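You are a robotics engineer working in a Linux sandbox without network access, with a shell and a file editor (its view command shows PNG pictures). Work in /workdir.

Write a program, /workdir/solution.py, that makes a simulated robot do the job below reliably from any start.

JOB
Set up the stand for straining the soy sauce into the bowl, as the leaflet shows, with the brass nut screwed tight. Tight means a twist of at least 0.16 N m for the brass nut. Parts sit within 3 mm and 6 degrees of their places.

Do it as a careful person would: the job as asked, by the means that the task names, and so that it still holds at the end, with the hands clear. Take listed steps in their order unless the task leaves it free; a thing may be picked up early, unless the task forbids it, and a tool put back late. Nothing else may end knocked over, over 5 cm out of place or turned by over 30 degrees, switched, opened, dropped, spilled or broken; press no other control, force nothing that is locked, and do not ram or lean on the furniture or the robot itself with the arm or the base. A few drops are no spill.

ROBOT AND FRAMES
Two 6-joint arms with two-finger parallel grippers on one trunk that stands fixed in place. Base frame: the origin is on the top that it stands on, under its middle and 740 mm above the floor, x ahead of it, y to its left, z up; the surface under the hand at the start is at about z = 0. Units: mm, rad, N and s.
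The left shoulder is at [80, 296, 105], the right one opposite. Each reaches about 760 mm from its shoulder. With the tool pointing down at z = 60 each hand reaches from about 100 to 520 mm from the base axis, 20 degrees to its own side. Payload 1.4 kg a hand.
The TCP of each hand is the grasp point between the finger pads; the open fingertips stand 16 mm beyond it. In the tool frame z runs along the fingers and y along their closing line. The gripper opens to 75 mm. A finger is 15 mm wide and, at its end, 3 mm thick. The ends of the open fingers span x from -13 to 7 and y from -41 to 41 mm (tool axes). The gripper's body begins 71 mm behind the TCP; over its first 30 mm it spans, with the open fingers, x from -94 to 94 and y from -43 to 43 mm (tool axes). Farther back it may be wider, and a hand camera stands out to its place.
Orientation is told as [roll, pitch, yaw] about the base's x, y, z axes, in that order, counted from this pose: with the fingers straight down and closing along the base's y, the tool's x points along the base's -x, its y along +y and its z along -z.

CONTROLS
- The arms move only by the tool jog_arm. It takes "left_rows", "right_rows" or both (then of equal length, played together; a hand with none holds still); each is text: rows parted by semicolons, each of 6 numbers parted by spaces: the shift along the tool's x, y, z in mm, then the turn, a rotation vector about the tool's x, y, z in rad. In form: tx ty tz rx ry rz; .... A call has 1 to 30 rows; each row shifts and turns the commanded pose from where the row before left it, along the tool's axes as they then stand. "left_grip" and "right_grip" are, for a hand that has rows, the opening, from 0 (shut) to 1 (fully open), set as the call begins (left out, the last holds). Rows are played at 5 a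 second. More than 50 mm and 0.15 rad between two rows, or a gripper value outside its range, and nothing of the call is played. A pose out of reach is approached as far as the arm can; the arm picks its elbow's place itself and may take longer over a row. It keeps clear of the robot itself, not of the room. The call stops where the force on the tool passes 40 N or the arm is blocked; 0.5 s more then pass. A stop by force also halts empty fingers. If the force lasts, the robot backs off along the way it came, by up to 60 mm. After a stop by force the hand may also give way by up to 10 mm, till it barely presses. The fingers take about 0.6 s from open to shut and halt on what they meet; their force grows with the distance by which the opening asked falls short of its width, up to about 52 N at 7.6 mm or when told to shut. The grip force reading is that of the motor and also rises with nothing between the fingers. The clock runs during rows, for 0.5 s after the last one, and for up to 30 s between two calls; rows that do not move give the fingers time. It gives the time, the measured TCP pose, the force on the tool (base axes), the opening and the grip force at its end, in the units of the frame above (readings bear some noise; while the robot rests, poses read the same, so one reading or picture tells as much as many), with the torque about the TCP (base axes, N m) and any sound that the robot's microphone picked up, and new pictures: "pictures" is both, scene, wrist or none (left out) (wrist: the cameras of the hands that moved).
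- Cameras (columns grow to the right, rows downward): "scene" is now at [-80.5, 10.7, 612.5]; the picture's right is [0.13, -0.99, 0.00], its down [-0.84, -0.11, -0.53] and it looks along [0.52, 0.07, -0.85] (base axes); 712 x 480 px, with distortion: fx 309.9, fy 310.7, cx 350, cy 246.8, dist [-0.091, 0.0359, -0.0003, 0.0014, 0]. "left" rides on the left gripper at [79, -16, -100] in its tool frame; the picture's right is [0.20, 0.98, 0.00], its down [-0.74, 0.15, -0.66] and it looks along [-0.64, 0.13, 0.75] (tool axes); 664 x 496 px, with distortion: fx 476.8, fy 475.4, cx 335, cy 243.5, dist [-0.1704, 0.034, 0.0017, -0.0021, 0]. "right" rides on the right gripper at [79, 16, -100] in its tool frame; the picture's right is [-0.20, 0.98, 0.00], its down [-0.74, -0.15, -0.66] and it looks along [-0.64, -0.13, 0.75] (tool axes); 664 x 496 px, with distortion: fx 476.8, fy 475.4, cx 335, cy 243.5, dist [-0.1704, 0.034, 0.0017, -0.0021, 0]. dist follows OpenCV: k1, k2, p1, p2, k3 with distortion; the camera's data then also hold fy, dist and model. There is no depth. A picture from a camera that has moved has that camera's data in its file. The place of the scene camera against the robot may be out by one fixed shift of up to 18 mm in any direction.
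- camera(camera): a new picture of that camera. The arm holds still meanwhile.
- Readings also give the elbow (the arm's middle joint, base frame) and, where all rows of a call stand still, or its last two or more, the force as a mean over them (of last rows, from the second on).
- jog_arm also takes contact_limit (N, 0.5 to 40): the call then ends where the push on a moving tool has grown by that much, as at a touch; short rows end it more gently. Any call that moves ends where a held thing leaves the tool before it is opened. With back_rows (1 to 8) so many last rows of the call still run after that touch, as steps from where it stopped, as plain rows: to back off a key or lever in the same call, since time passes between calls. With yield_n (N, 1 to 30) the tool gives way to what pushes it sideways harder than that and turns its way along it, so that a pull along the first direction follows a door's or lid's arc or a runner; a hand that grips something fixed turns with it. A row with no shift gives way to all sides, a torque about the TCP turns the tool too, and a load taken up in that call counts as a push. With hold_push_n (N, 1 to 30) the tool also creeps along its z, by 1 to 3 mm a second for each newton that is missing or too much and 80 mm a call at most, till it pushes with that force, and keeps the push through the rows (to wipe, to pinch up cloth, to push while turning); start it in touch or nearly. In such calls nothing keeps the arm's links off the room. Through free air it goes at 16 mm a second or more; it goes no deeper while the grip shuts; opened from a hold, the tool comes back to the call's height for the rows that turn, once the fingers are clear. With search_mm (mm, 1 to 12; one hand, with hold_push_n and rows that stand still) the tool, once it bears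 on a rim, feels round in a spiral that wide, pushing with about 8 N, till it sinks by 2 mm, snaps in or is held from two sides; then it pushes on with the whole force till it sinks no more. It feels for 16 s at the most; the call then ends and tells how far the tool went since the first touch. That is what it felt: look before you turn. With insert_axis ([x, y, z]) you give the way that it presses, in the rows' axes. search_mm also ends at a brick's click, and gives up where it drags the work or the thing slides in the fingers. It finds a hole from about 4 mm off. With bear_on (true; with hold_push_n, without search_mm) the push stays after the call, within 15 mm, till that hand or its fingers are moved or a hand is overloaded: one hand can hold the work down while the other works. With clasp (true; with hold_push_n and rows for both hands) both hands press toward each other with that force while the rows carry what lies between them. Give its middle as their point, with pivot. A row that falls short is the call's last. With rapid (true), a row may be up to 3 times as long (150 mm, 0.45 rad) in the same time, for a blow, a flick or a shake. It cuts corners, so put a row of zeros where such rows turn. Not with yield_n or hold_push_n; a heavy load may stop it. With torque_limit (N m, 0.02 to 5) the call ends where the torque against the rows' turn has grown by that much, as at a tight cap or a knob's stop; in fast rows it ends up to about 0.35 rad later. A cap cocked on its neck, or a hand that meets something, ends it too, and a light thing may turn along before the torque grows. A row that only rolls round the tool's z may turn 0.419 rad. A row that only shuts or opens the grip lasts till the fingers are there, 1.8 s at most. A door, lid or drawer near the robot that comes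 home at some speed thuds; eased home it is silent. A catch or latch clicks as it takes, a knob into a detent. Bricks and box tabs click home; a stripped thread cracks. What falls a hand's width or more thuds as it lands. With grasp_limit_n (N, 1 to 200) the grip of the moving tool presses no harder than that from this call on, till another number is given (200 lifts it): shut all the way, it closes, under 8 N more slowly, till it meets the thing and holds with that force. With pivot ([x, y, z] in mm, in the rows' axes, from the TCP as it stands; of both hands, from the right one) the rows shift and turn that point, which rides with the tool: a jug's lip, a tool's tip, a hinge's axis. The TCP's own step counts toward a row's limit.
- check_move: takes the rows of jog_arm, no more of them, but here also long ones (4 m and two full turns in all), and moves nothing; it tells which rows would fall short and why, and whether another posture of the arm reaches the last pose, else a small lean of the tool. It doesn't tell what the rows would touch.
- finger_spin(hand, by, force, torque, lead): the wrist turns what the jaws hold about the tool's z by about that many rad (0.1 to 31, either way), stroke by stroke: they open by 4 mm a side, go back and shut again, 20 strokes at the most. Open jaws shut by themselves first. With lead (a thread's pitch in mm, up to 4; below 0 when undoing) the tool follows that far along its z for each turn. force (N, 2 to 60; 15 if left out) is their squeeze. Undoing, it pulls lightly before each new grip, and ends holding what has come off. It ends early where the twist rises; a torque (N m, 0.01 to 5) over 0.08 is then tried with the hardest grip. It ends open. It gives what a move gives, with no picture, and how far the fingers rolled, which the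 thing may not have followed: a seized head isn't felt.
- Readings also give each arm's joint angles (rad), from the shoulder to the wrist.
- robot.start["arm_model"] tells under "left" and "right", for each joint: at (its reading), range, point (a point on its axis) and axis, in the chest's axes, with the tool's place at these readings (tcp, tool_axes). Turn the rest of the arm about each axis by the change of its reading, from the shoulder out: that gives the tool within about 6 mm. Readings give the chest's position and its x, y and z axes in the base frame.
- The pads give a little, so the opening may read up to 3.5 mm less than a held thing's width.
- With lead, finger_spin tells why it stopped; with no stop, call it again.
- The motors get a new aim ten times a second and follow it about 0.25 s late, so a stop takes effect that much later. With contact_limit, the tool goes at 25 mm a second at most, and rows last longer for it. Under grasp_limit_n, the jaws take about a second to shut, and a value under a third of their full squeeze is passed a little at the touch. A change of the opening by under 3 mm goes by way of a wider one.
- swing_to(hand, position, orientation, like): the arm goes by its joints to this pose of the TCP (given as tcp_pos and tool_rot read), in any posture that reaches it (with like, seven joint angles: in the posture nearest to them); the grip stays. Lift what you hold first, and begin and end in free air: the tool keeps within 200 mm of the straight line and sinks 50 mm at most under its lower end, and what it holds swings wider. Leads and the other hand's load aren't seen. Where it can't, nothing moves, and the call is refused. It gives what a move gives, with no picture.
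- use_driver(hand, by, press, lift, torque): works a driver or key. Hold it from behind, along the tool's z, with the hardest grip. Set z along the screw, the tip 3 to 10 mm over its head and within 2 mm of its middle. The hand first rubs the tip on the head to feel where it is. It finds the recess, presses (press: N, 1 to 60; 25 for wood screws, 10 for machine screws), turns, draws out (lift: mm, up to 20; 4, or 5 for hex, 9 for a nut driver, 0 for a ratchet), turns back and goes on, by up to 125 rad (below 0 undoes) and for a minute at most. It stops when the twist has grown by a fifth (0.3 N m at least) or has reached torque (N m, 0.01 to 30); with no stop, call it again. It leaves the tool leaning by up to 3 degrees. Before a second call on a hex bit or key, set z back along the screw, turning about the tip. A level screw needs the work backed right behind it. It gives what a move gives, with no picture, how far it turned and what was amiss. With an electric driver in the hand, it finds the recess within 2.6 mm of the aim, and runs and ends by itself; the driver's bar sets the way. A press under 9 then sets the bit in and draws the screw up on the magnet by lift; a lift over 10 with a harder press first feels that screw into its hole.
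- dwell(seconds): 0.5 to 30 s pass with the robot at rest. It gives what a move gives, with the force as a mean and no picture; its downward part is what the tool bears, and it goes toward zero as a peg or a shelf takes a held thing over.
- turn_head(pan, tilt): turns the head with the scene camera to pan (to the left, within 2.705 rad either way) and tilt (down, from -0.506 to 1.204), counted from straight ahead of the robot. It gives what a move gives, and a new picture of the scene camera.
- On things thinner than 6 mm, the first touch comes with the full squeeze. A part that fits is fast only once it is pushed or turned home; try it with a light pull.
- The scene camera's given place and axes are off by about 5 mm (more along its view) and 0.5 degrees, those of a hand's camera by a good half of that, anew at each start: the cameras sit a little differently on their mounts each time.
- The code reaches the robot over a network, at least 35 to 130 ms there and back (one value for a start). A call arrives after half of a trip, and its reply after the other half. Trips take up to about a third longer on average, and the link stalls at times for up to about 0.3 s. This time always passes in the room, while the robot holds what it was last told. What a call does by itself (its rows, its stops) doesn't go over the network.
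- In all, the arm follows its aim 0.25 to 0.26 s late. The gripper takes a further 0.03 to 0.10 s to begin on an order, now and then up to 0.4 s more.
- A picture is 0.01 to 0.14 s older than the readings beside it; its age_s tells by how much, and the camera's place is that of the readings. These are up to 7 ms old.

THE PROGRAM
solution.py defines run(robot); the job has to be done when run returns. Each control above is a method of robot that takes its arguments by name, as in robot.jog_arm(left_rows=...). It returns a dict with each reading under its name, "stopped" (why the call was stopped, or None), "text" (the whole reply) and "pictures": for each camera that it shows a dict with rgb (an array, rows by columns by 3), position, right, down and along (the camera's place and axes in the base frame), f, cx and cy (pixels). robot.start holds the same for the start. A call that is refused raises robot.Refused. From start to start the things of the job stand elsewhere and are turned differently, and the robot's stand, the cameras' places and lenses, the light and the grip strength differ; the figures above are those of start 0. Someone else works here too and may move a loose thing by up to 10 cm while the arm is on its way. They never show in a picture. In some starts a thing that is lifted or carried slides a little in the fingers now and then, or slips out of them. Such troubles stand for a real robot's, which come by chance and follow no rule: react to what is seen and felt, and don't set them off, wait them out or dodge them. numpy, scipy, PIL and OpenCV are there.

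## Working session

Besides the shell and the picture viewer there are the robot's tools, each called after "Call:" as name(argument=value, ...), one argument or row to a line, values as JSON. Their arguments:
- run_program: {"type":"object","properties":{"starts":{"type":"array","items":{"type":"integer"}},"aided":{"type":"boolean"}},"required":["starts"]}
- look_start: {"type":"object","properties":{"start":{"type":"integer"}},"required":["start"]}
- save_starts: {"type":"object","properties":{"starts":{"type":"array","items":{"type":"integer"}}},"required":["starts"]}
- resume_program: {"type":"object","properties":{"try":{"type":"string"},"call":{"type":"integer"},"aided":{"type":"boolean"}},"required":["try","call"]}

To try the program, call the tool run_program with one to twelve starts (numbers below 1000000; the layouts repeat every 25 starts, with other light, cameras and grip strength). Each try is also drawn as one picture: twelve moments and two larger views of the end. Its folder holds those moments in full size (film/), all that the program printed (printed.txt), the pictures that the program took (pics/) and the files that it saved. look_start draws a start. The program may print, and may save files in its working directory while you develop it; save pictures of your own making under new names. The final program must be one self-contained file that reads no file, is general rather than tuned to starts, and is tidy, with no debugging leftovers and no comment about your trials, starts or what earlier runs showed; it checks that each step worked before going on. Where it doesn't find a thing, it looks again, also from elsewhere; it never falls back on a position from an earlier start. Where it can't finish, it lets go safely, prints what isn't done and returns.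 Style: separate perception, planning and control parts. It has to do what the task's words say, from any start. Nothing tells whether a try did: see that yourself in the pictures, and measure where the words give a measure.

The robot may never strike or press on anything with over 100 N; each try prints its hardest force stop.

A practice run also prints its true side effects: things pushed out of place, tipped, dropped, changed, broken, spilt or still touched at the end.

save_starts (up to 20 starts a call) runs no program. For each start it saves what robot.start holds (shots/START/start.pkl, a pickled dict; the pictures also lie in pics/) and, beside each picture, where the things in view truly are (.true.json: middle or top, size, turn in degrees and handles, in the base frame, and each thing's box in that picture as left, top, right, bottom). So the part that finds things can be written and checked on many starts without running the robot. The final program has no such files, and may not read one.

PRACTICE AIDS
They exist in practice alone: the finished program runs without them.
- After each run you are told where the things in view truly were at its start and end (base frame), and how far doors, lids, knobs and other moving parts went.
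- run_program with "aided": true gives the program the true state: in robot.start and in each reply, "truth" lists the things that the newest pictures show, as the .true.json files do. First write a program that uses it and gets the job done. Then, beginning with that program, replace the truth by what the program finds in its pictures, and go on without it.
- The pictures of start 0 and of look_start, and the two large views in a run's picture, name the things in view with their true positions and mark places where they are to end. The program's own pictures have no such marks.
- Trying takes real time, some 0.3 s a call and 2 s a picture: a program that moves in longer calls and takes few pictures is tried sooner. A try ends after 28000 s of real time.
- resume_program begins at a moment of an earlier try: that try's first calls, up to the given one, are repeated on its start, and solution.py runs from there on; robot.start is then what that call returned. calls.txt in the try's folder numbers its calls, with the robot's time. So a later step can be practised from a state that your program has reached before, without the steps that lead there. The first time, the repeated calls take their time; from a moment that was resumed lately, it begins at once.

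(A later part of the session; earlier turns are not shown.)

```bash
cd /workdir; cat src/36_world.py src/38_find.py
```

```text
SEEN = 0.45     # the share of a thing's outline that must lie on edges for a picture to bear it out
BELIED = 0.38   # the share under which a close picture shows that it is not there


class World:
    """All that is believed, and the ways in which pictures change it."""

    def __init__(self):
        self.belief = Filter()
        self.arms = {side: Arm(self.belief, side) for side in SIDES}
        self.head = Head(self.belief)
        self.bodies = []
        self.casts = {}           # each camera's colour cast, as each of its pictures had it
        self.table_depth = None   # how far inside the table's edge each spot of the grid lies

    def add(self, kind):
        self.bodies.append(Body(self.belief, kind))
        return self.bodies[-1]

    def view(self, name, picture):
        """A picture with the robot's own parts masked out."""
        view = View(picture)
        view.source = self.arms.get(name, self.head)
        self.recall(view)
        for arm in self.arms.values():
            view.covered |= arm_mask(view, arm)
        self.casts.setdefault(name, []).append(view.daylight())
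        view.white = np.median(self.casts[name], 0)
        return view

    def align_fingers(self, arm, picture):
        """Learn how a hand's camera sits from a picture of its empty fingers against a plain background."""
        def poses_of(state):
            return inverse(arm.lens(state))[..., None, :, :]

        view, solid = View(picture), finger_solid(arm.opening)
        view.covered[rack_row(view, arm):] = True
        poses, slopes = self.belief.linearise(poses_of)
        noise = spread(0.15, 0.002)
        fit = Fit(view, [solid], poses, slopes @ self.belief.covariance @ slopes.T + noise).solve()
        if fit.support[0] > 0.4:
            self.belief.absorb(poses_of, noise, fit)
        return fit.support[0]

    def top_at(self, spots):
        """The height of the table, board or base at each spot."""
        heights = np.zeros(len(spots))
        for body in self.bodies:
            if body.solid in FLAT_SOLIDS:
                slab = body.solid.pieces[0]
                inside = slab.distance(apply(inverse(body.pose()), np.c_[spots, np.full(len(spots), 4.0)])) < 0
                heights[inside] = slab.vertices[:, 2].max()
        return heights

    def ground(self, body):
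        """Take in that a loose part touches the top under it, unless it plainly lies on something else."""
        pose, vertices = body.pose(), body.solid.vertices
        points = apply(pose, vertices)
        gaps = points[:, 2] - np.min([self.top_at(points[:, :2] + aside) for aside in 3 * SQUARE[:, :2, 0]], 0)
        if -8 < gaps.min() < 4.5:
            slopes = np.r_[pose[2, :3], np.cross(vertices[gaps.argmin()], pose[2, :3])]
            self.belief.constrain(body.block, slopes, -gaps.min(), 0.6)

    def is_open(self, spots, skip=()):
        """Which spots are in front of the leaflet and not taken by the robot or by a known thing."""
        free = norm(spots) > 65
        for foot in ARM_FEET.values():
            free &= (abs(spots - foot[:2, 3]) > FOOT.pieces[0].vertices.max(0)[:2]).any(1)
        for body in self.bodies:
            if body in skip or body.solid in FLAT_SOLIDS or body.carrier is not None:
                continue
            if body.kind is LEAFLET:
                x, y, _ = apply(inverse(body.pose()), np.c_[spots, np.zeros(len(spots))]).T
                free &= (x < body.solid.low[0]) | ((abs(y) > body.solid.high[1]) & (x < 0))
            else:
                hull = ConvexHull(apply(body.pose(), body.solid.vertices)[:, :2]).equations
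                free &= (spots @ hull[:, :2].T + hull[:, 2]).max(1) > (-12 if body.kind in (RING_ARM, POST) else 5)
        return free

    def recall(self, view):
        """Turn the believed scene camera to where it was for a picture."""
        if view.source is self.head:
            self.head.note(view.told_pose)

    def placed(self, view, skip=()):
        """Solids and their poses in a camera's axes, for all things but some."""
        seen = inverse(view.source.camera())
        return [(body.solid, seen @ body.pose()) for body in self.bodies if body not in skip]

    def in_view(self, view, body):
        points = apply(inverse(view.source.camera()) @ body.pose(), body.solid.cloud)
        return view.shows(points).sum() >= 5

    def register(self, view, bodies):
        """Fit things to a picture and learn from those that it bears out.  Returns each one's support."""
        self.recall(view)
        bodies = [body for body in bodies if self.in_view(view, body)]
        verdict = {}
        while bodies:
            def poses_of(state):
                return inverse(view.source.camera(state))[..., None, :, :] @ np.stack([b.pose(state) for b in bodies], -3)

            poses, slopes = self.belief.linearise(poses_of)
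            noise = block_diag(*[fit_noise(view, body.solid, pose) for body, pose in zip(bodies, poses)])
            steady = slopes @ self.belief.covariance @ slopes.T + noise
            slips = {body: slopes[:, body.block] @ body.slip @ slopes[:, body.block].T
                     for body in self.bodies if body.slip is not None}
            fit = Fit(view, [body.solid for body in bodies], poses, steady + sum(slips.values()),
                      self.placed(view, bodies)).solve()
            verdict.update({body: support for body, support, count in zip(bodies, fit.support, fit.counts) if count >= 25})
            good = (fit.support >= SEEN) & (fit.counts >= 10)
            if good.all():
                for body in slipped(fit, steady, slips):
                    body.loosen()
                self.belief.absorb(poses_of, noise, fit)
                view.source.looks += 1
                for body in bodies:
                    if body.is_loose:
                        self.ground(body)
                break
            bodies = list(itertools.compress(bodies, good))
        return verdict

    def relocate(self, view, body, candidates, covariance, least=0.6):
        """Seek a carried thing near some poses in its carrier's axes.  Returns whether it was found."""
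        carrier = inverse(view.source.camera()) @ body.carrier.pose()
        fits = [Fit(view, [body.solid], pose[None], covariance, self.placed(view, [body])).solve(tries=1)
                for pose in carrier @ candidates]
        best = max(fits, key=lambda fit: fit.support[0] * fit.counts[0] / (fit.counts[0] + 20))
        if best.support[0] < least or best.counts[0] < 25:
            return False
        body.put(body.carrier, inverse(carrier) @ best.poses[0], covariance, body.slip)
        return self.register(view, [body]).get(body, 0.0) >= SEEN


def slipped(fit, prior, slips):
    """The things that have slipped: those whose slips, added to a prior, explain a fit better."""
    slips = dict(slips)
    while slips:
        body = max(slips, key=lambda each: fit.evidence(prior + slips[each]))
        if fit.evidence(prior + slips[body]) < fit.evidence(prior) + 1:
            return
        prior = prior + slips.pop(body)
        yield body


def arm_mask(view, arm):
    """The pixels where an arm shows; what it holds in front of itself is left free."""
    seen = inverse(view.source.camera())
    near, far = np.zeros((2, *view.covered.shape), np.uint8)
    if arm is view.source:
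        near[rack_row(view, arm):] = 1
    else:
        centres, radii = arm_spheres(arm.side, arm.links(arm.posture), arm.opening)
        reach = norm((seen @ arm.pose())[:3, 3])
        for centre, radius in zip(apply(seen, centres[radii > 5]), radii[radii > 5]):
            if centre[2] > radius and norm(centre[:2]) < 1.6 * centre[2]:
                pixel, size = view.project(centre).astype(int).tolist(), int(radius / centre[2] * view.focal[0]) + 2
                cv2.circle(far if norm(centre) > reach else near, pixel, size, 1, -1)
        if arm.load:
            far[view.silhouette(arm.load.solid, seen @ arm.load.pose(), 10)] = 0
    return (near + far > 0) | view.silhouette(finger_solid(arm.opening), seen @ arm.pose(), 3)


def rack_row(view, arm):
    """The row of a hand's picture below which its own gripper's body may show."""
    return int(view.project(apply(inverse(arm.lens()), np.array([(7.0, 0, -62)])))[0, 1]) - 25


def fit_noise(view, solid, pose):
    """What a fitted pose is off by however many edges bear it out: blur and the model's own errors."""
    middle = apply(pose, solid.middle[None])[0]
    across = 0.08 + 0.12 * norm(middle) / view.focal[0]
    ray = pose[:3, :3].T @ unit(middle)
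    noise = spread(across, across / solid.radius)
    noise[:3, :3] += np.outer(ray, ray) * (across * norm(middle) / solid.radius) ** 2
    return carried(shift(*solid.middle), noise)
# =============================================================================
# Perception: finding things
# =============================================================================

TABLE_SHAPE = (220, 90)
TABLE_GRID = np.stack(np.meshgrid(np.arange(TABLE_SHAPE[1]), np.arange(TABLE_SHAPE[0]) - 110), -1).reshape(-1, 2) * 8.0


@dataclass
class Sighting:
    score: float
    pose: np.ndarray

    def __lt__(self, other):
        return self.score < other.score


def resting_spread(kind, pose):
    """How far a sighted thing may be from its resting pose: loose parts can lie tilted on an edge."""
    upright = spread((4, 4, 3), (0.1, 0.1, 0.12)) if kind.width else spread((8, 8, 0.3), (0.002, 0.002, 0.04))
    middle = apply(pose, kind.solid.middle[None])[0]
    return carried(inverse(pose) @ shift(*middle), upright)


def facing_patches(view, solid, pose):
    """Pixels of a solid's coloured patches that face the camera, by colour."""
    points, normals, colours, _ = solid.patches
    seen = apply(pose, points)
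    keep = ((normals @ pose[:3, :3].T * unit(seen)).sum(1) < -0.25) & view.shows(seen)
    keep[keep] = ~solid.hides(pose, seen[keep])
    return {name: view.project(seen[keep & (colours == name)]) for name in np.unique(colours[keep])}


def colour_match(view, patches, moves=np.zeros((1, 2))):
    shares = [view.lookup(view.colour(name), pixels[:40] + moves[:, None] if len(pixels) < 40 else
                          pixels[::len(pixels) // 20] + moves[:, None]).mean(1) for name, pixels in patches.items()]
    return np.mean(shares, 0) if shares else np.zeros(len(moves))


def colour_marks(world, view, kind):
    """For each spot of the table, how much a picture shows a patch of a thing's colour and size there."""
    seen, solid = inverse(view.source.camera()), kind.solid
    colour = view.colour(kind.colour).copy()
    for body in world.bodies:
        if body.kind in (TUB, BASE) and kind.width:
            colour[view.silhouette(body.solid, seen @ body.pose(), 1)] *= 0.3
    points = apply(seen, np.c_[TABLE_GRID, np.full(len(TABLE_GRID), solid.middle[2] + 4)])
    pixels, sums = view.project(points), cv2.integral(colour)
    half = np.sort(solid.high - solid.low)[1] / 2 * view.focal[0] / np.maximum(points[:, 2:], 20)

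    def mean_within(reach):
        (left, top), (right, bottom) = (np.clip(pixels + way * reach + 1, 0, view.size).astype(int).T for way in (-1, 1))
        total = sums[bottom, right] - sums[top, right] - sums[bottom, left] + sums[top, left]
        return total / np.maximum((right - left) * (bottom - top), 1)

    return (mean_within(0.8 * half) - mean_within(1.8 * half)) * view.shows(points)


def table_spots(world, views):
    """Which spots of the grid lie on the table: those within the hull of all the wood and boards seen."""
    wood = np.zeros(len(TABLE_GRID), bool)
    for view in views:
        points = apply(inverse(view.told_pose), np.c_[TABLE_GRID, np.zeros(len(TABLE_GRID))])
        wood |= view.shows(points) & (view.lookup(cv2.blur(view.colour("wood"), (7, 7)), view.project(points)) > 0.7)
    wood |= world.top_at(TABLE_GRID) > 0
    count, labels = cv2.connectedComponents(wood.reshape(TABLE_SHAPE).astype(np.uint8))
    largest = np.bincount(labels.ravel(), minlength=2)[1:].argmax() + 1
    hull = ConvexHull(TABLE_GRID[labels.ravel() == largest]).equations
    return -(TABLE_GRID @ hull[:, :2].T + hull[:, 2]).max(1)


def likely_spots(world, views, kind, skip, vain):
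    """The free spots that best match a thing's colour, each with the view that shows it most fully."""
    marks = []
    for view in views:
        world.recall(view)
        marks.append(colour_marks(world, view, kind))
    marks = np.max(marks, 0) * (world.is_open(TABLE_GRID, skip) & (world.table_depth > 0) if kind.width else 1)
    for spot in vain:
        marks[norm(TABLE_GRID - spot) < 40] = 0
    for _ in range(8):
        if marks.max() < 0.02:
            return
        spot = TABLE_GRID[marks.argmax()]
        marks[norm(TABLE_GRID - spot) < max(kind.solid.radius, 30)] = 0
        yield spot, clearest_view(views, spot, kind.solid.radius)


def clearest_view(views, spot, radius):
    points = apply(shift(*spot, 15) @ circle(12), np.array([(radius, 0, 0), (radius / 2, 0, 0)])).reshape(-1, 3)
    seen = [apply(inverse(view.told_pose), points) for view in views]
    return views[np.argmax([view.shows(ring).mean() + 0.1 * unit(ring)[:, 2].mean() for view, ring in zip(views, seen)])]


def guesses_near(world, view, kind, spot, reach, group):
    """Resting poses of one group within reach of a spot, best first by how the picture's edges and colours suit them."""
    camera, solid = view.source.camera(), kind.solid
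    place = shift(*spot, world.top_at(spot[None])[0] if kind.width else 0.0)
    scale = view.focal[0] / norm(place[:3, 3] + solid.middle[2] * UP - camera[:3, 3])
    factor = min(1.0, 38 / (scale * solid.radius))
    small = view.shrunk(factor) if factor < 0.9 else view
    span = reach * scale * small.size[0] / view.size[0]
    moves = np.stack(np.meshgrid(*[np.arange(-span, span + 1, 1.5)] * 2), -1).reshape(-1, 2)
    width, height = small.size
    guesses = []
    for pose in place @ group:
        seen = inverse(camera) @ pose
        outline = visible_outline(small, solid, seen, (), 2.5)
        if len(outline[0]) < 12:
            continue
        pixels, normals, _ = small.contour(seen, *outline[:2])
        columns, rows = (np.clip(pixels[:, axis] + moves[:, axis, None] + 0.5, 0, last).astype(np.int32)
                         for axis, last in enumerate((width - 1, height - 1)))
        edges = small.edge_maps.ravel()[(rows * width + columns) * 8 + direction_bins(normals)]
        marks = 3 * edges.sum(1) / (len(pixels) + 10) + 0.5 * colour_match(small, facing_patches(small, solid, seen), moves)
        middle = apply(pose, solid.middle[None])[0]
        pixel = small.project(apply(seen, solid.middle[None])[0]) + moves[marks.argmax()]
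        ray = camera[:3, :3] @ small.rays(pixel)[0]
        moved = camera[:3, 3] + ray * (middle[2] - camera[2, 3]) / ray[2] - middle
        guesses.append(Sighting(marks.max(), shift(*moved) @ pose))
    return sorted(guesses, reverse=True)


def examine(world, view, kind, guess, skip):
    """Refine a guess at full resolution and score it anew."""
    camera, solid = view.source.camera(), kind.solid
    seen = inverse(camera) @ guess.pose
    prior = resting_spread(kind, guess.pose)
    blockers = [(other, pose) for other, pose in world.placed(view, skip) if other not in FLAT_SOLIDS]
    fit = Fit(view, [solid], seen[None], prior, blockers).solve(tries=1)
    if fit.counts[0] < 12:
        return Sighting(0.0, guess.pose)
    pixels, normals, _ = fit.contours()
    standout = view.lookup(view.edge_maps, pixels)[np.arange(len(pixels)), direction_bins(normals)].mean()
    edges = (0.6 * fit.support[0] + 1.4 * standout) * fit.counts[0] / (fit.counts[0] + 10)
    unlikely = 0.003 * fit.step @ np.linalg.solve(prior, fit.step) + 0.04 * (tilt_of(guess.pose) > 0.1)
    colours = colour_match(view, facing_patches(view, solid, fit.poses[0]))[0]
    cloud = apply(fit.poses[0], solid.cloud)
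    taken = max([(other.distance(apply(inverse(pose), cloud)) < 3).mean() for other, pose in blockers], default=0)
    beyond = 10 * apply(fit.poses[0], solid.patches[0][solid.patches[2] == kind.colour])
    borrowed = max([other.hides(pose, beyond).mean() for other, pose in blockers if kind.colour in other.colours], default=0)
    return Sighting(edges + 0.4 * colours - 0.3 * borrowed - unlikely - 2 * max(taken - 0.1, 0), camera @ fit.poses[0])


def sight(world, view, kind, spot, reach, skip=(), groups=None):
    """The best-fitting pose of a thing near a spot; groups limits how many ways of lying are tried."""
    world.recall(view)
    guesses = [guess for group in kind.resting_poses[:groups]
               for guess in guesses_near(world, view, kind, spot, reach, group)[:3]]
    sightings = [examine(world, view, kind, guess, skip) for guess in guesses
                 if guess.score > max(0.3, max(guesses).score - 0.3)]
    return max(sightings, default=Sighting(0.0, shift(*spot, 0)))


def find(world, views, kind, skip=(), vain=()):
    """The best sighting of a thing anywhere in some views: first as it usually stands, then in any way.

    Spots where it has been sought in vain are left out.
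    """
    best = Sighting(0.0, np.eye(4))
    for groups in (1, None):
        for spot, view in likely_spots(world, views, kind, skip, vain):
            best = max(best, sight(world, view, kind, spot, 20 if kind.width else 80, skip, groups))
            if best.score > 1.0:
                break
        if best.score > 0.85:
            break
    return best
```

```bash
cd /workdir; cat src/40_room.py src/42_plans.py
```

```text
# =============================================================================
# Planning: free space and routes
# =============================================================================

JOINT_REACH_LOW = np.array([-2.0, -1.2, 0.45, -1.465, -1.35, -1.87])
JOINT_REACH_HIGH = np.array([2.0, 1.95, 2.9, 1.465, 1.35, 1.87])
ROUTE_GAP, ARM_MARGIN, GUARD_MARGIN = 18.0, 8.0, 10.0
HAND_MARKS = np.array([(0.0, 0, 10), (80, 0, -100), (-44, 0, -166)])   # points by which a hand's travel is measured


@dataclass
class Obstacle:
    low: np.ndarray
    high: np.ndarray
    distance: object

    @classmethod
    def of_solid(cls, solid, pose, margin=0.0):
        corners, back = apply(pose, solid.corners), inverse(pose)
        return cls(corners.min(0) - margin, corners.max(0) + margin,
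                   lambda points: solid.distance(apply(back, points)) - margin)

    @classmethod
    def of_capsule(cls, start, end, radius):
        start, end = np.array(start, float), np.array(end, float)
        return cls(np.minimum(start, end) - radius, np.maximum(start, end) + radius,
                   lambda points: segment_distance(points, start, end) - radius)

    @classmethod
    def of_spheres(cls, centres, radii):
        def distance(points):
            return np.min([norm(points - centre) - radius for centre, radius in zip(centres, radii)], 0)

        return cls((centres - radii[:, None]).min(0), (centres + radii[:, None]).max(0), distance)


def gaps_to(obstacles, points, radii, enough):
    """For each set of spheres, the gap to the nearest obstacle; gaps beyond enough are not told apart."""
    gaps = np.full(len(points), float(enough))
    points, reach = np.ascontiguousarray(np.moveaxis(points, 2, 0), np.float32), np.float32(radii + enough)
    low, high = points - reach, points + reach
    lowest, highest = low.min(2).T, high.max(2).T
    for obstacle in obstacles:
        near = np.nonzero((lowest < obstacle.high).all(1) & (highest > obstacle.low).all(1) & (gaps > -15))[0]
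        within = (low[:, near] < obstacle.high[:, None, None]) & (high[:, near] > obstacle.low[:, None, None])
        rows, columns = np.nonzero(within.all(0))
        if len(rows):
            np.minimum.at(gaps, near[rows], obstacle.distance(points[:, near[rows], columns].T) - radii[columns])
    return gaps


def arm_obstacles(arm, links, margin):
    """An arm with its links at some poses."""
    centres, radii = arm_spheres(arm.side, links, arm.opening)
    groups = [slice(0, 7), slice(7, len(LINK_RADII)), np.nonzero(radii[len(LINK_RADII):] > 5)[0] + len(LINK_RADII)]
    fingers = apply(links[5] @ WRIST_TO_TOOL, np.array([(x, y * (arm.opening / 2 + 5), z) for y in (-1, 1)
                                                        for x, z in [(-3, 4), (-14, -22), (-15, -48), (-50, -48)]]))
    return ([Obstacle.of_spheres(centres[group], radii[group] + margin) for group in groups]
            + [Obstacle.of_spheres(fingers, np.tile([13.0, 23.0, 26.0, 26.0], 2) + margin)])


def strain(postures):
    """How awkward postures are: near the ends of the joints, or far out.  Infinite where out of reach."""
    margins = np.minimum(postures - JOINT_REACH_LOW, JOINT_REACH_HIGH - postures)
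    wrist = (UPPER_ARM * np.sin(postures[..., 1]) - FOREARM_RISE * np.cos(postures[..., 1] + postures[..., 2])
             + FOREARM * np.sin(postures[..., 1] + postures[..., 2]))
    costs = (np.exp(-np.maximum(margins, 0) / 0.12).sum(-1) + 0.3 * postures[..., 4] ** 2 + 0.08 * postures[..., 5] ** 2
             + (wrist / 450) ** 2 + np.exp(-wrist / 40))
    return np.where((margins > 0).all(-1) & (wrist > -10), costs, np.inf)


class Room:
    """What one arm has to keep clear of: things where they truly are, and the robot as its own guard reckons it."""

    def __init__(self, world, arm, skip=(), alone=False, ahead=()):
        """Some things may be skipped; the other arm may count as parked, or as going on to more poses of its tool."""
        self.arm, self.base, self.bends = arm, arm.base(), arm.bends(arm.posture)
        self.doubt = 24.0 * 0.3 ** arm.looks
        other = next(each for each in world.arms.values() if each is not arm)
        feet = [shift(*foot[:2, 3], 0) for foot in ARM_FEET.values()]
        mast = [Obstacle.of_capsule(*capsule) for capsule in MAST]
        self.obstacles = mast + [Obstacle.of_solid(FOOT, foot) for foot in feet]
        self.obstacles += [Obstacle.of_solid(body.solid, body.pose(), 0 if body.trusted else 8) for body in world.bodies
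                           if body not in skip and body.carrier not in world.arms.values()]
        self.guarded = [Obstacle.of_solid(GUARDED_FOOT, foot, GUARD_MARGIN) for foot in feet]
        self.guarded += [Obstacle.of_solid(GUARDED_MAST, np.eye(4), GUARD_MARGIN), mast[1]]
        for posture in [PARKED] if alone else [other.posture, *map(other.posture_for, ahead)]:
            links = other.links(posture)
            self.obstacles += arm_obstacles(other, links, ARM_MARGIN)
            self.guarded += arm_obstacles(other, ARM_FEET[other.side] @ link_poses(posture), GUARD_MARGIN)
            if other.load and not alone:
                self.obstacles.append(Obstacle.of_solid(other.load.solid, links[5] @ WRIST_TO_TOOL @ other.load.relative()))

    def postures(self, tools):
        return solve_joints(inverse(self.base) @ tools) - self.bends

    def tools(self, postures):
        return self.base @ tool_pose(postures + self.bends)

    def gaps_of(self, points, radii, enough):
        """For each set of spheres, the gap to the table or the nearest obstacle."""
        gaps = gaps_to(self.obstacles, points, radii, enough + self.doubt)
        return np.minimum(gaps, (points[..., 2] - radii).min(1)) - self.doubt

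    def gaps(self, postures, opening, cargo=np.zeros((0, 3)), enough=12.0):
        """The gap that the arm, its hand and some carried points (tool axes) leave in each posture."""
        if len(postures) > 600:
            return np.concatenate([self.gaps(chunk, opening, cargo, enough) for chunk in np.array_split(postures, 2)])
        links = self.base @ link_poses(postures + self.bends)
        points, radii = arm_spheres(self.arm.side, links, opening)
        moving = np.r_[LINK_INDEX > 1, np.ones(len(radii) - len(LINK_INDEX), bool)]
        gaps = self.gaps_of(np.concatenate([points[:, moving], apply(links[:, 5] @ WRIST_TO_TOOL, cargo)], 1),
                            np.r_[radii[moving], np.zeros(len(cargo))], enough)
        return np.minimum(gaps, self.guard_gaps(postures, opening, enough))

    def guard_gaps(self, postures, opening, enough):
        """The gap that each posture leaves to where the robot would stop the arm."""
        links = ARM_FEET[self.arm.side] @ link_poses(postures)
        points, radii = arm_spheres(self.arm.side, links, opening)
        hand = np.array([index for index in range(len(LINK_RADII), len(radii)) if radii[index] > 5 or index % 3 == 0])
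        own = segment_distance(points[:, hand], links[:, 1, None, :3, 3], links[:, 2, None, :3, 3]) - radii[hand]
        moving = np.r_[np.nonzero(LINK_INDEX > 1)[0], hand]
        return np.minimum(gaps_to(self.guarded, points[:, moving], radii[moving], enough), own.min(1) - 39)

    def route(self, goal):
        """Corners of a short joint path to a posture, found in a road map whose edges are checked on demand."""
        arm, start = self.arm, self.arm.posture
        cargo = apply(arm.load.relative(), arm.load.solid.cloud) if arm.load else np.zeros((0, 3))

        def gaps(postures):
            return self.gaps(postures, arm.opening, cargo, ROUTE_GAP)

        ends = np.array([start, goal])
        end_gaps, end_marks = gaps(ends) - 2.5, self.marks(ends)

        def is_free(postures):
            away = norm(self.marks(postures)[:, None] - end_marks).max(2)
            return gaps(postures) >= np.minimum((end_gaps + 0.12 * np.maximum(away - 15, 0)).min(1), ROUTE_GAP - 0.1)

        def edge_is_free(a, b):
            length = norm(np.diff(self.marks(np.linspace(a, b, 6)), axis=0)).max(1).sum()
            return is_free(np.linspace(a, b, 2 + int(length / 7))).all()

        if edge_is_free(start, goal):
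            return ends
        for count in (60, 0, 200):
            nodes = self.waypoints(ends, count)
            nodes = np.vstack([ends, nodes[is_free(nodes)]])
            marks = self.marks(nodes)
            lengths = norm(marks[:, None] - marks).mean(2) + 40 * norm(nodes[:, None] - nodes) + 30
            lengths[0, 1] = lengths[1, 0] = np.inf
            checked = np.zeros(lengths.shape, bool)
            for _ in range(200 + 2 * count):
                total, previous = dijkstra(lengths, indices=1, return_predecessors=True)
                if not np.isfinite(total[0]):
                    break
                path = [0]
                while path[-1] != 1:
                    path.append(previous[path[-1]])
                for a, b in zip(path, path[1:]):
                    if not (checked[a, b] or edge_is_free(nodes[a], nodes[b])):
                        lengths[a, b] = lengths[b, a] = np.inf
                        break
                    checked[a, b] = checked[b, a] = True
                else:
                    return nodes[path]
        raise Setback(f"no free route for the {arm.side} arm")

    def marks(self, postures):
        return apply(self.tools(postures), HAND_MARKS)

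    def waypoints(self, ends, count):
        """Postures that may lead round obstacles: the ends backed off or raised, and others between them."""
        tools = self.tools(ends)
        eased = [shift(0, 0, rise) @ tools @ shift(0, 0, -back) for rise in (0, 40, 90, 160) for back in (0, 50, 110)]
        eased = self.postures(np.concatenate(eased[1:]))
        eased = np.vstack([eased[np.isfinite(strain(eased))], PARKED, [(end[0], *PARKED[1:]) for end in ends]])
        pairs = np.vstack([ends, eased])[RANDOM.integers(len(eased) + 2, size=(2, count))]
        mixed = pairs[0] + (pairs[1] - pairs[0]) * RANDOM.random((count, 1)) + RANDOM.normal(size=(count, 6)) * 0.18
        return np.vstack([eased, np.clip(mixed, JOINT_REACH_LOW, JOINT_REACH_HIGH)])
# =============================================================================
# Planning: grips, regrasps and viewpoints
# =============================================================================

STAND_OFF = 50.0                                                # the straight way in and out along the fingers
JAW_ROOM = 18.0                                                 # opening beyond a part's width
LIFT = 30.0                                                     # the straight way up from the table
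PAD_POINTS = [(-4.0, 0.0, 0.0), (-1.0, 5.0, 0.2), (1.5, 10.0, 0.8)]   # x and z on the pad, and their cost
REGRASP_COST, GUARD_COST, FAILURE_COST = 20.0, 24.0, 8.0


def opening_for(kind):
    return min(kind.width + JAW_ROOM, FULL_OPENING)


@lru_cache(maxsize=None)
def grips_for(kind):
    """Tool poses in a part's axes at which only the pads touch it, and the cost of each."""
    leans = np.radians([*range(-165, -24, 15), *range(-24, 90, 6), *range(90, 181, 15)])
    leans = leans[abs(leans) <= kind.lean]
    pad_x, pad_z, pad_costs = np.array(PAD_POINTS).T
    grips = products(kind.pinches, turn(Y, -leans), DOWN, shift(-pad_x, 0, -pad_z))
    costs = np.tile(pad_costs * (0.5 + (kind.width / 28) ** 2), len(grips) // len(pad_costs))
    part = [Obstacle.of_solid(kind.solid, np.eye(4))]
    for opening, back, needed in [(kind.width + 6, 0, 1.0)] + [(opening_for(kind), back, 4.0) for back in (0, 20)]:
        centres, radii = hand_spheres(None, round(opening))
        gaps = np.concatenate([gaps_to(part, apply(some, centres - back * UP), radii, 5.0)
                               for some in np.array_split(grips, 1 + len(grips) // 500)])
        grips, costs = grips[gaps > needed], costs[gaps > needed]
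    return grips, costs


def hold_costs(room, kind, tools, rise, least_gap=2.0):
    """The cost of holding a part at each tool pose, with the way in, the way out and a straight rise."""
    shape, tools = tools.shape[:-2], tools.reshape(-1, 4, 4)
    wide, shut = opening_for(kind), kind.width
    ways = [(0, 0, wide), (0, STAND_OFF, wide), (rise, 0, shut), (0, 0, shut), (0, STAND_OFF / 2, wide)]
    ways += [(height, 0, shut) for height in np.linspace(0, rise, int(rise / 35) + 2)[1:-1]]
    alive, costs, gaps = np.nonzero(tools[:, 2, 2] < 0.2)[0], np.zeros(len(tools)), np.full(len(tools), np.inf)
    for up, back, _ in ways[:3]:
        costs[alive] += strain(room.postures(shift(0, 0, up) @ tools[alive] @ shift(0, 0, -back))) / 3
        alive = alive[np.isfinite(costs[alive])]
    for up, back, opening in ways:
        if not len(alive):
            break
        postures = room.postures(shift(0, 0, up) @ tools[alive] @ shift(0, 0, -back))
        gaps[alive] = np.minimum(gaps[alive], room.gaps(postures, opening))
        alive = alive[gaps[alive] > least_gap]
    result = np.full(len(tools), np.inf)
    if len(alive):
        guarded = ramp(room.guard_gaps(room.postures(tools[alive]), wide, 12.0), 12, 0)
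        result[alive] = costs[alive] + 4 * np.exp(-gaps[alive] / 3.5) + GUARD_COST * guarded
    return result.reshape(shape)


@dataclass
class Stop:
    """A pose to which a part may be taken, and what it still costs to get it from there to its seat."""
    pose: np.ndarray
    rise: float
    value: float = 0.0


class Transfer:
    """The cheapest way to bring a part to its seat: straight, or by setting it down and taking it anew."""

    def __init__(self, world, part, seat, rise, failed):
        """Poses of the tool that have failed before are avoided where there are others."""
        self.world, self.part, self.kind, self.failed = world, part, part.kind, failed
        self.rooms = {side: Room(world, arm, [part], alone=True) for side, arm in world.arms.items()}
        self.grips, self.grip_costs = grips_for(self.kind)
        self.seat = Stop(seat, rise)
        self.stops, self.spare = [self.seat], spare_poses(world, part)
        self.onward = {side: self.costs_at(side, self.seat, self.grips).min(1) for side in SIDES}

    def costs_at(self, side, stop, grips, least_gap=2.0):
        """Costs by grip and by symmetry of the part."""
        tools = stop.pose @ self.kind.symmetry @ grips[:, None]
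        likeness = sum(np.exp(-(norm(apply(tools - tool, HAND_MARKS)).max(-1) / 70) ** 2) for tool in self.failed)
        return hold_costs(self.rooms[side], self.kind, tools, stop.rise, least_gap) + FAILURE_COST * likeness

    def best_pick(self, stop):
        """The cost, the side and the tool pose of the best way to take the part on from a stop."""
        choices = [(np.inf, "", None)]
        for side, onward in self.onward.items():
            useful = np.isfinite(onward)
            if useful.any():
                costs = self.costs_at(side, stop, self.grips[useful]) + (onward + self.grip_costs)[useful, None]
                grip, turned = np.unravel_index(costs.argmin(), costs.shape)
                choices.append((costs.min(), side, stop.pose @ self.kind.symmetry[turned] @ self.grips[useful][grip]))
        return min(choices, key=lambda choice: choice[0])

    def widen(self):
        """Allow the part to be set down in some more places.  Returns False when there are no more."""
        poses = next(self.spare, None)
        if poses is None:
            return False
        stops = [Stop(pose, LIFT) for pose in poses]
        for stop in stops:
            stop.value = REGRASP_COST + self.best_pick(stop)[0]
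        stops = [stop for stop in stops if np.isfinite(stop.value)]
        some = RANDOM.permutation(len(self.grips))[:400]
        for stop, (side, onward) in itertools.product(stops, self.onward.items()):
            onward[some] = np.minimum(onward[some], self.costs_at(side, stop, self.grips[some]).min(1) + stop.value)
        self.stops += stops
        return True

    def pick(self, rise):
        """The side and the tool pose with which to take the part where it lies."""
        here = Stop(self.part.pose(), rise)
        cost, side, tool = self.best_pick(here)
        while cost >= (np.inf if self.stops[1:] else REGRASP_COST) and self.widen():
            cost, side, tool = self.best_pick(here)
        if not np.isfinite(cost):
            raise Setback("no way was found to take it up")
        return side, tool

    def destination(self, side):
        """The stop to go to with the part as it is held, and the part's pose there."""
        grip = inverse(self.part.relative())[None]
        while True:
            for stop in sorted(self.stops, key=lambda stop: stop.value):
                costs = self.costs_at(side, stop, grip, least_gap=-1.0)[0]
                if np.isfinite(costs.min()):
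                    return stop, stop.pose @ self.kind.symmetry[costs.argmin()]
            if not self.widen():
                raise Setback("no place was found to take it to")


def clearing_height(world, part):
    """How far a part must rise straight up to be free of the table and of what is round it."""
    heights = np.arange(0.0, 140.0, 4.0)
    room = Room(world, world.arms["left"], [part], alone=True)
    clouds = apply(shift(0, 0, heights) @ part.pose(), part.solid.cloud)
    return heights[room.gaps_of(clouds, np.zeros(clouds.shape[1]), 8.0) < 6].max(initial=-12) + 12


def clear_places(world, part):
    """Level places with room round them, best first, spread over the part of the table that the arms reach."""
    heights = world.top_at(TABLE_GRID).reshape(TABLE_SHAPE).astype(np.float32)
    free = (world.is_open(TABLE_GRID, [part]) & (world.table_depth > 20)).reshape(TABLE_SHAPE) & (heights < BASE_HEIGHT)
    level = cv2.morphologyEx(heights, cv2.MORPH_GRADIENT, np.ones((3, 3))) == 0
    space, flat = (8 * cv2.distanceTransform(mask.astype(np.uint8), cv2.DIST_L2, 3).ravel() for mask in (free, level))
    radius = min(part.solid.radius, 45)
    marks = np.minimum(space - radius, 50) + 0.3 * np.minimum(flat, 90) - 0.15 * norm((TABLE_GRID - (330, 0)) * (1.5, 0.6))
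    marks[(flat < radius + 4) | (space < radius + 15) | (TABLE_GRID[:, 0] > 470)] = -np.inf
    places = []
    while len(places) < 16 and np.isfinite(marks.max()):
        places.append(shift(*TABLE_GRID[marks.argmax()], heights.ravel()[marks.argmax()]))
        marks[norm(TABLE_GRID - places[-1][:2, 3]) < 80] = -np.inf
    return places


def spare_poses(world, part):
    """Batches of poses in which a part could be set down safely: first the usual way, then in other ways."""
    places, room = clear_places(world, part), Room(world, world.arms["left"], [part], alone=True)
    for group, first in itertools.product(part.kind.resting_poses[not part.kind.stands:], range(0, len(places), 4)):
        poses = products(places[first:first + 4], group[RANDOM.integers(2) if len(group) > 1 else 0::2])
        clouds = apply(poses, part.solid.cloud)
        tops = world.top_at(clouds[..., :2].reshape(-1, 2)).reshape(len(poses), -1)
        gaps = gaps_to(room.obstacles, clouds + 16 * UP, np.zeros(clouds.shape[1]), 16.0)
        yield poses[(np.ptp(tops, axis=1) == 0) & (gaps > 14)]


def best_stroke(world, part, seat):
    """The side, the grip and the headings with which a part on its seat is best turned clockwise."""
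    grips, grip_costs = grips_for(part.kind)
    steps, choices = -np.arange(72) * np.pi / 36, []
    for side, arm in world.arms.items():
        room = Room(world, arm, [part], alone=True)
        worst = costs = hold_costs(room, part.kind, seat @ turn(Z, steps) @ grips[:, None], 10.0) + grip_costs[:, None]
        for length in range(1, 20):
            worst = np.maximum(worst, np.roll(costs, -length, 1))
            grip, first = np.unravel_index(worst.argmin(), worst.shape)
            choices.append((worst.min() + 60 / length, side, grips[grip], steps[first] + steps[:length + 1]))
    cost, *stroke = min(choices, key=lambda choice: choice[0])
    if not np.isfinite(cost):
        raise Setback("no way was found to turn it")
    return stroke


def viewpoints(room, target, distance, elevation, unlike=()):
    """Postures, best first, in which a hand's camera has a clear view of a point.

    The wished distance and elevation are met where the arm can; so is the wish to look
    across some directions.
    """
    azimuths, elevations, ranges, rolls = (axis.ravel() for axis in np.meshgrid(
        np.arange(24) * np.pi / 12, np.radians([6, 15, 25, 35, 45, 55, 68]),
        distance * np.array([0.85, 1, 1.25, 1.6]), np.radians([0, 30, -30, 60, -60, 90, -90])))
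    sights = shift(*target) @ turn(Z, azimuths) @ turn(Y, elevations + np.pi / 2)
    cameras = sights @ shift(0, 0, -ranges) @ turn(Z, rolls - np.pi / 2) @ turn(X, -0.16)
    postures = room.postures(cameras @ inverse(room.arm.lens()))
    costs = (0.4 * strain(postures) + 4 * np.log(ranges / distance) ** 2 + 2.5 * (elevations - elevation) ** 2
             + 0.1 * norm(np.nan_to_num(postures) - room.arm.posture) + 0.15 * RANDOM.random(len(ranges)))
    for direction in unlike:
        costs += 3 * (sights[:, :3, 2] @ direction) ** 4
    order = np.argsort(costs)[:min(400, np.isfinite(costs).sum())]
    rays = apply(sights[order], np.linspace(-45, -0.75 * distance, 12)[:, None] * UP)
    costs[order] += 0.25 * (14 - room.gaps_of(rays, np.zeros(12), 14.0))
    order = order[room.gaps(postures[order], FULL_OPENING, enough=31.0) > 30]
    return [(costs[index], postures[index]) for index in sorted(order, key=lambda index: costs[index])]


def sweep_spots(world, first):
    """Spots that between them cover the part of the table within reach, the nearest to a given one first."""
    spots = TABLE_GRID[(world.table_depth > 40) & (TABLE_GRID[:, 0] > 90) & (TABLE_GRID[:, 0] < 560)]
    spots = spots[np.argsort(norm(spots - first))]
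    while len(spots):
        yield spots[0]
        spots = spots[norm(spots - spots[0]) > 200]
```

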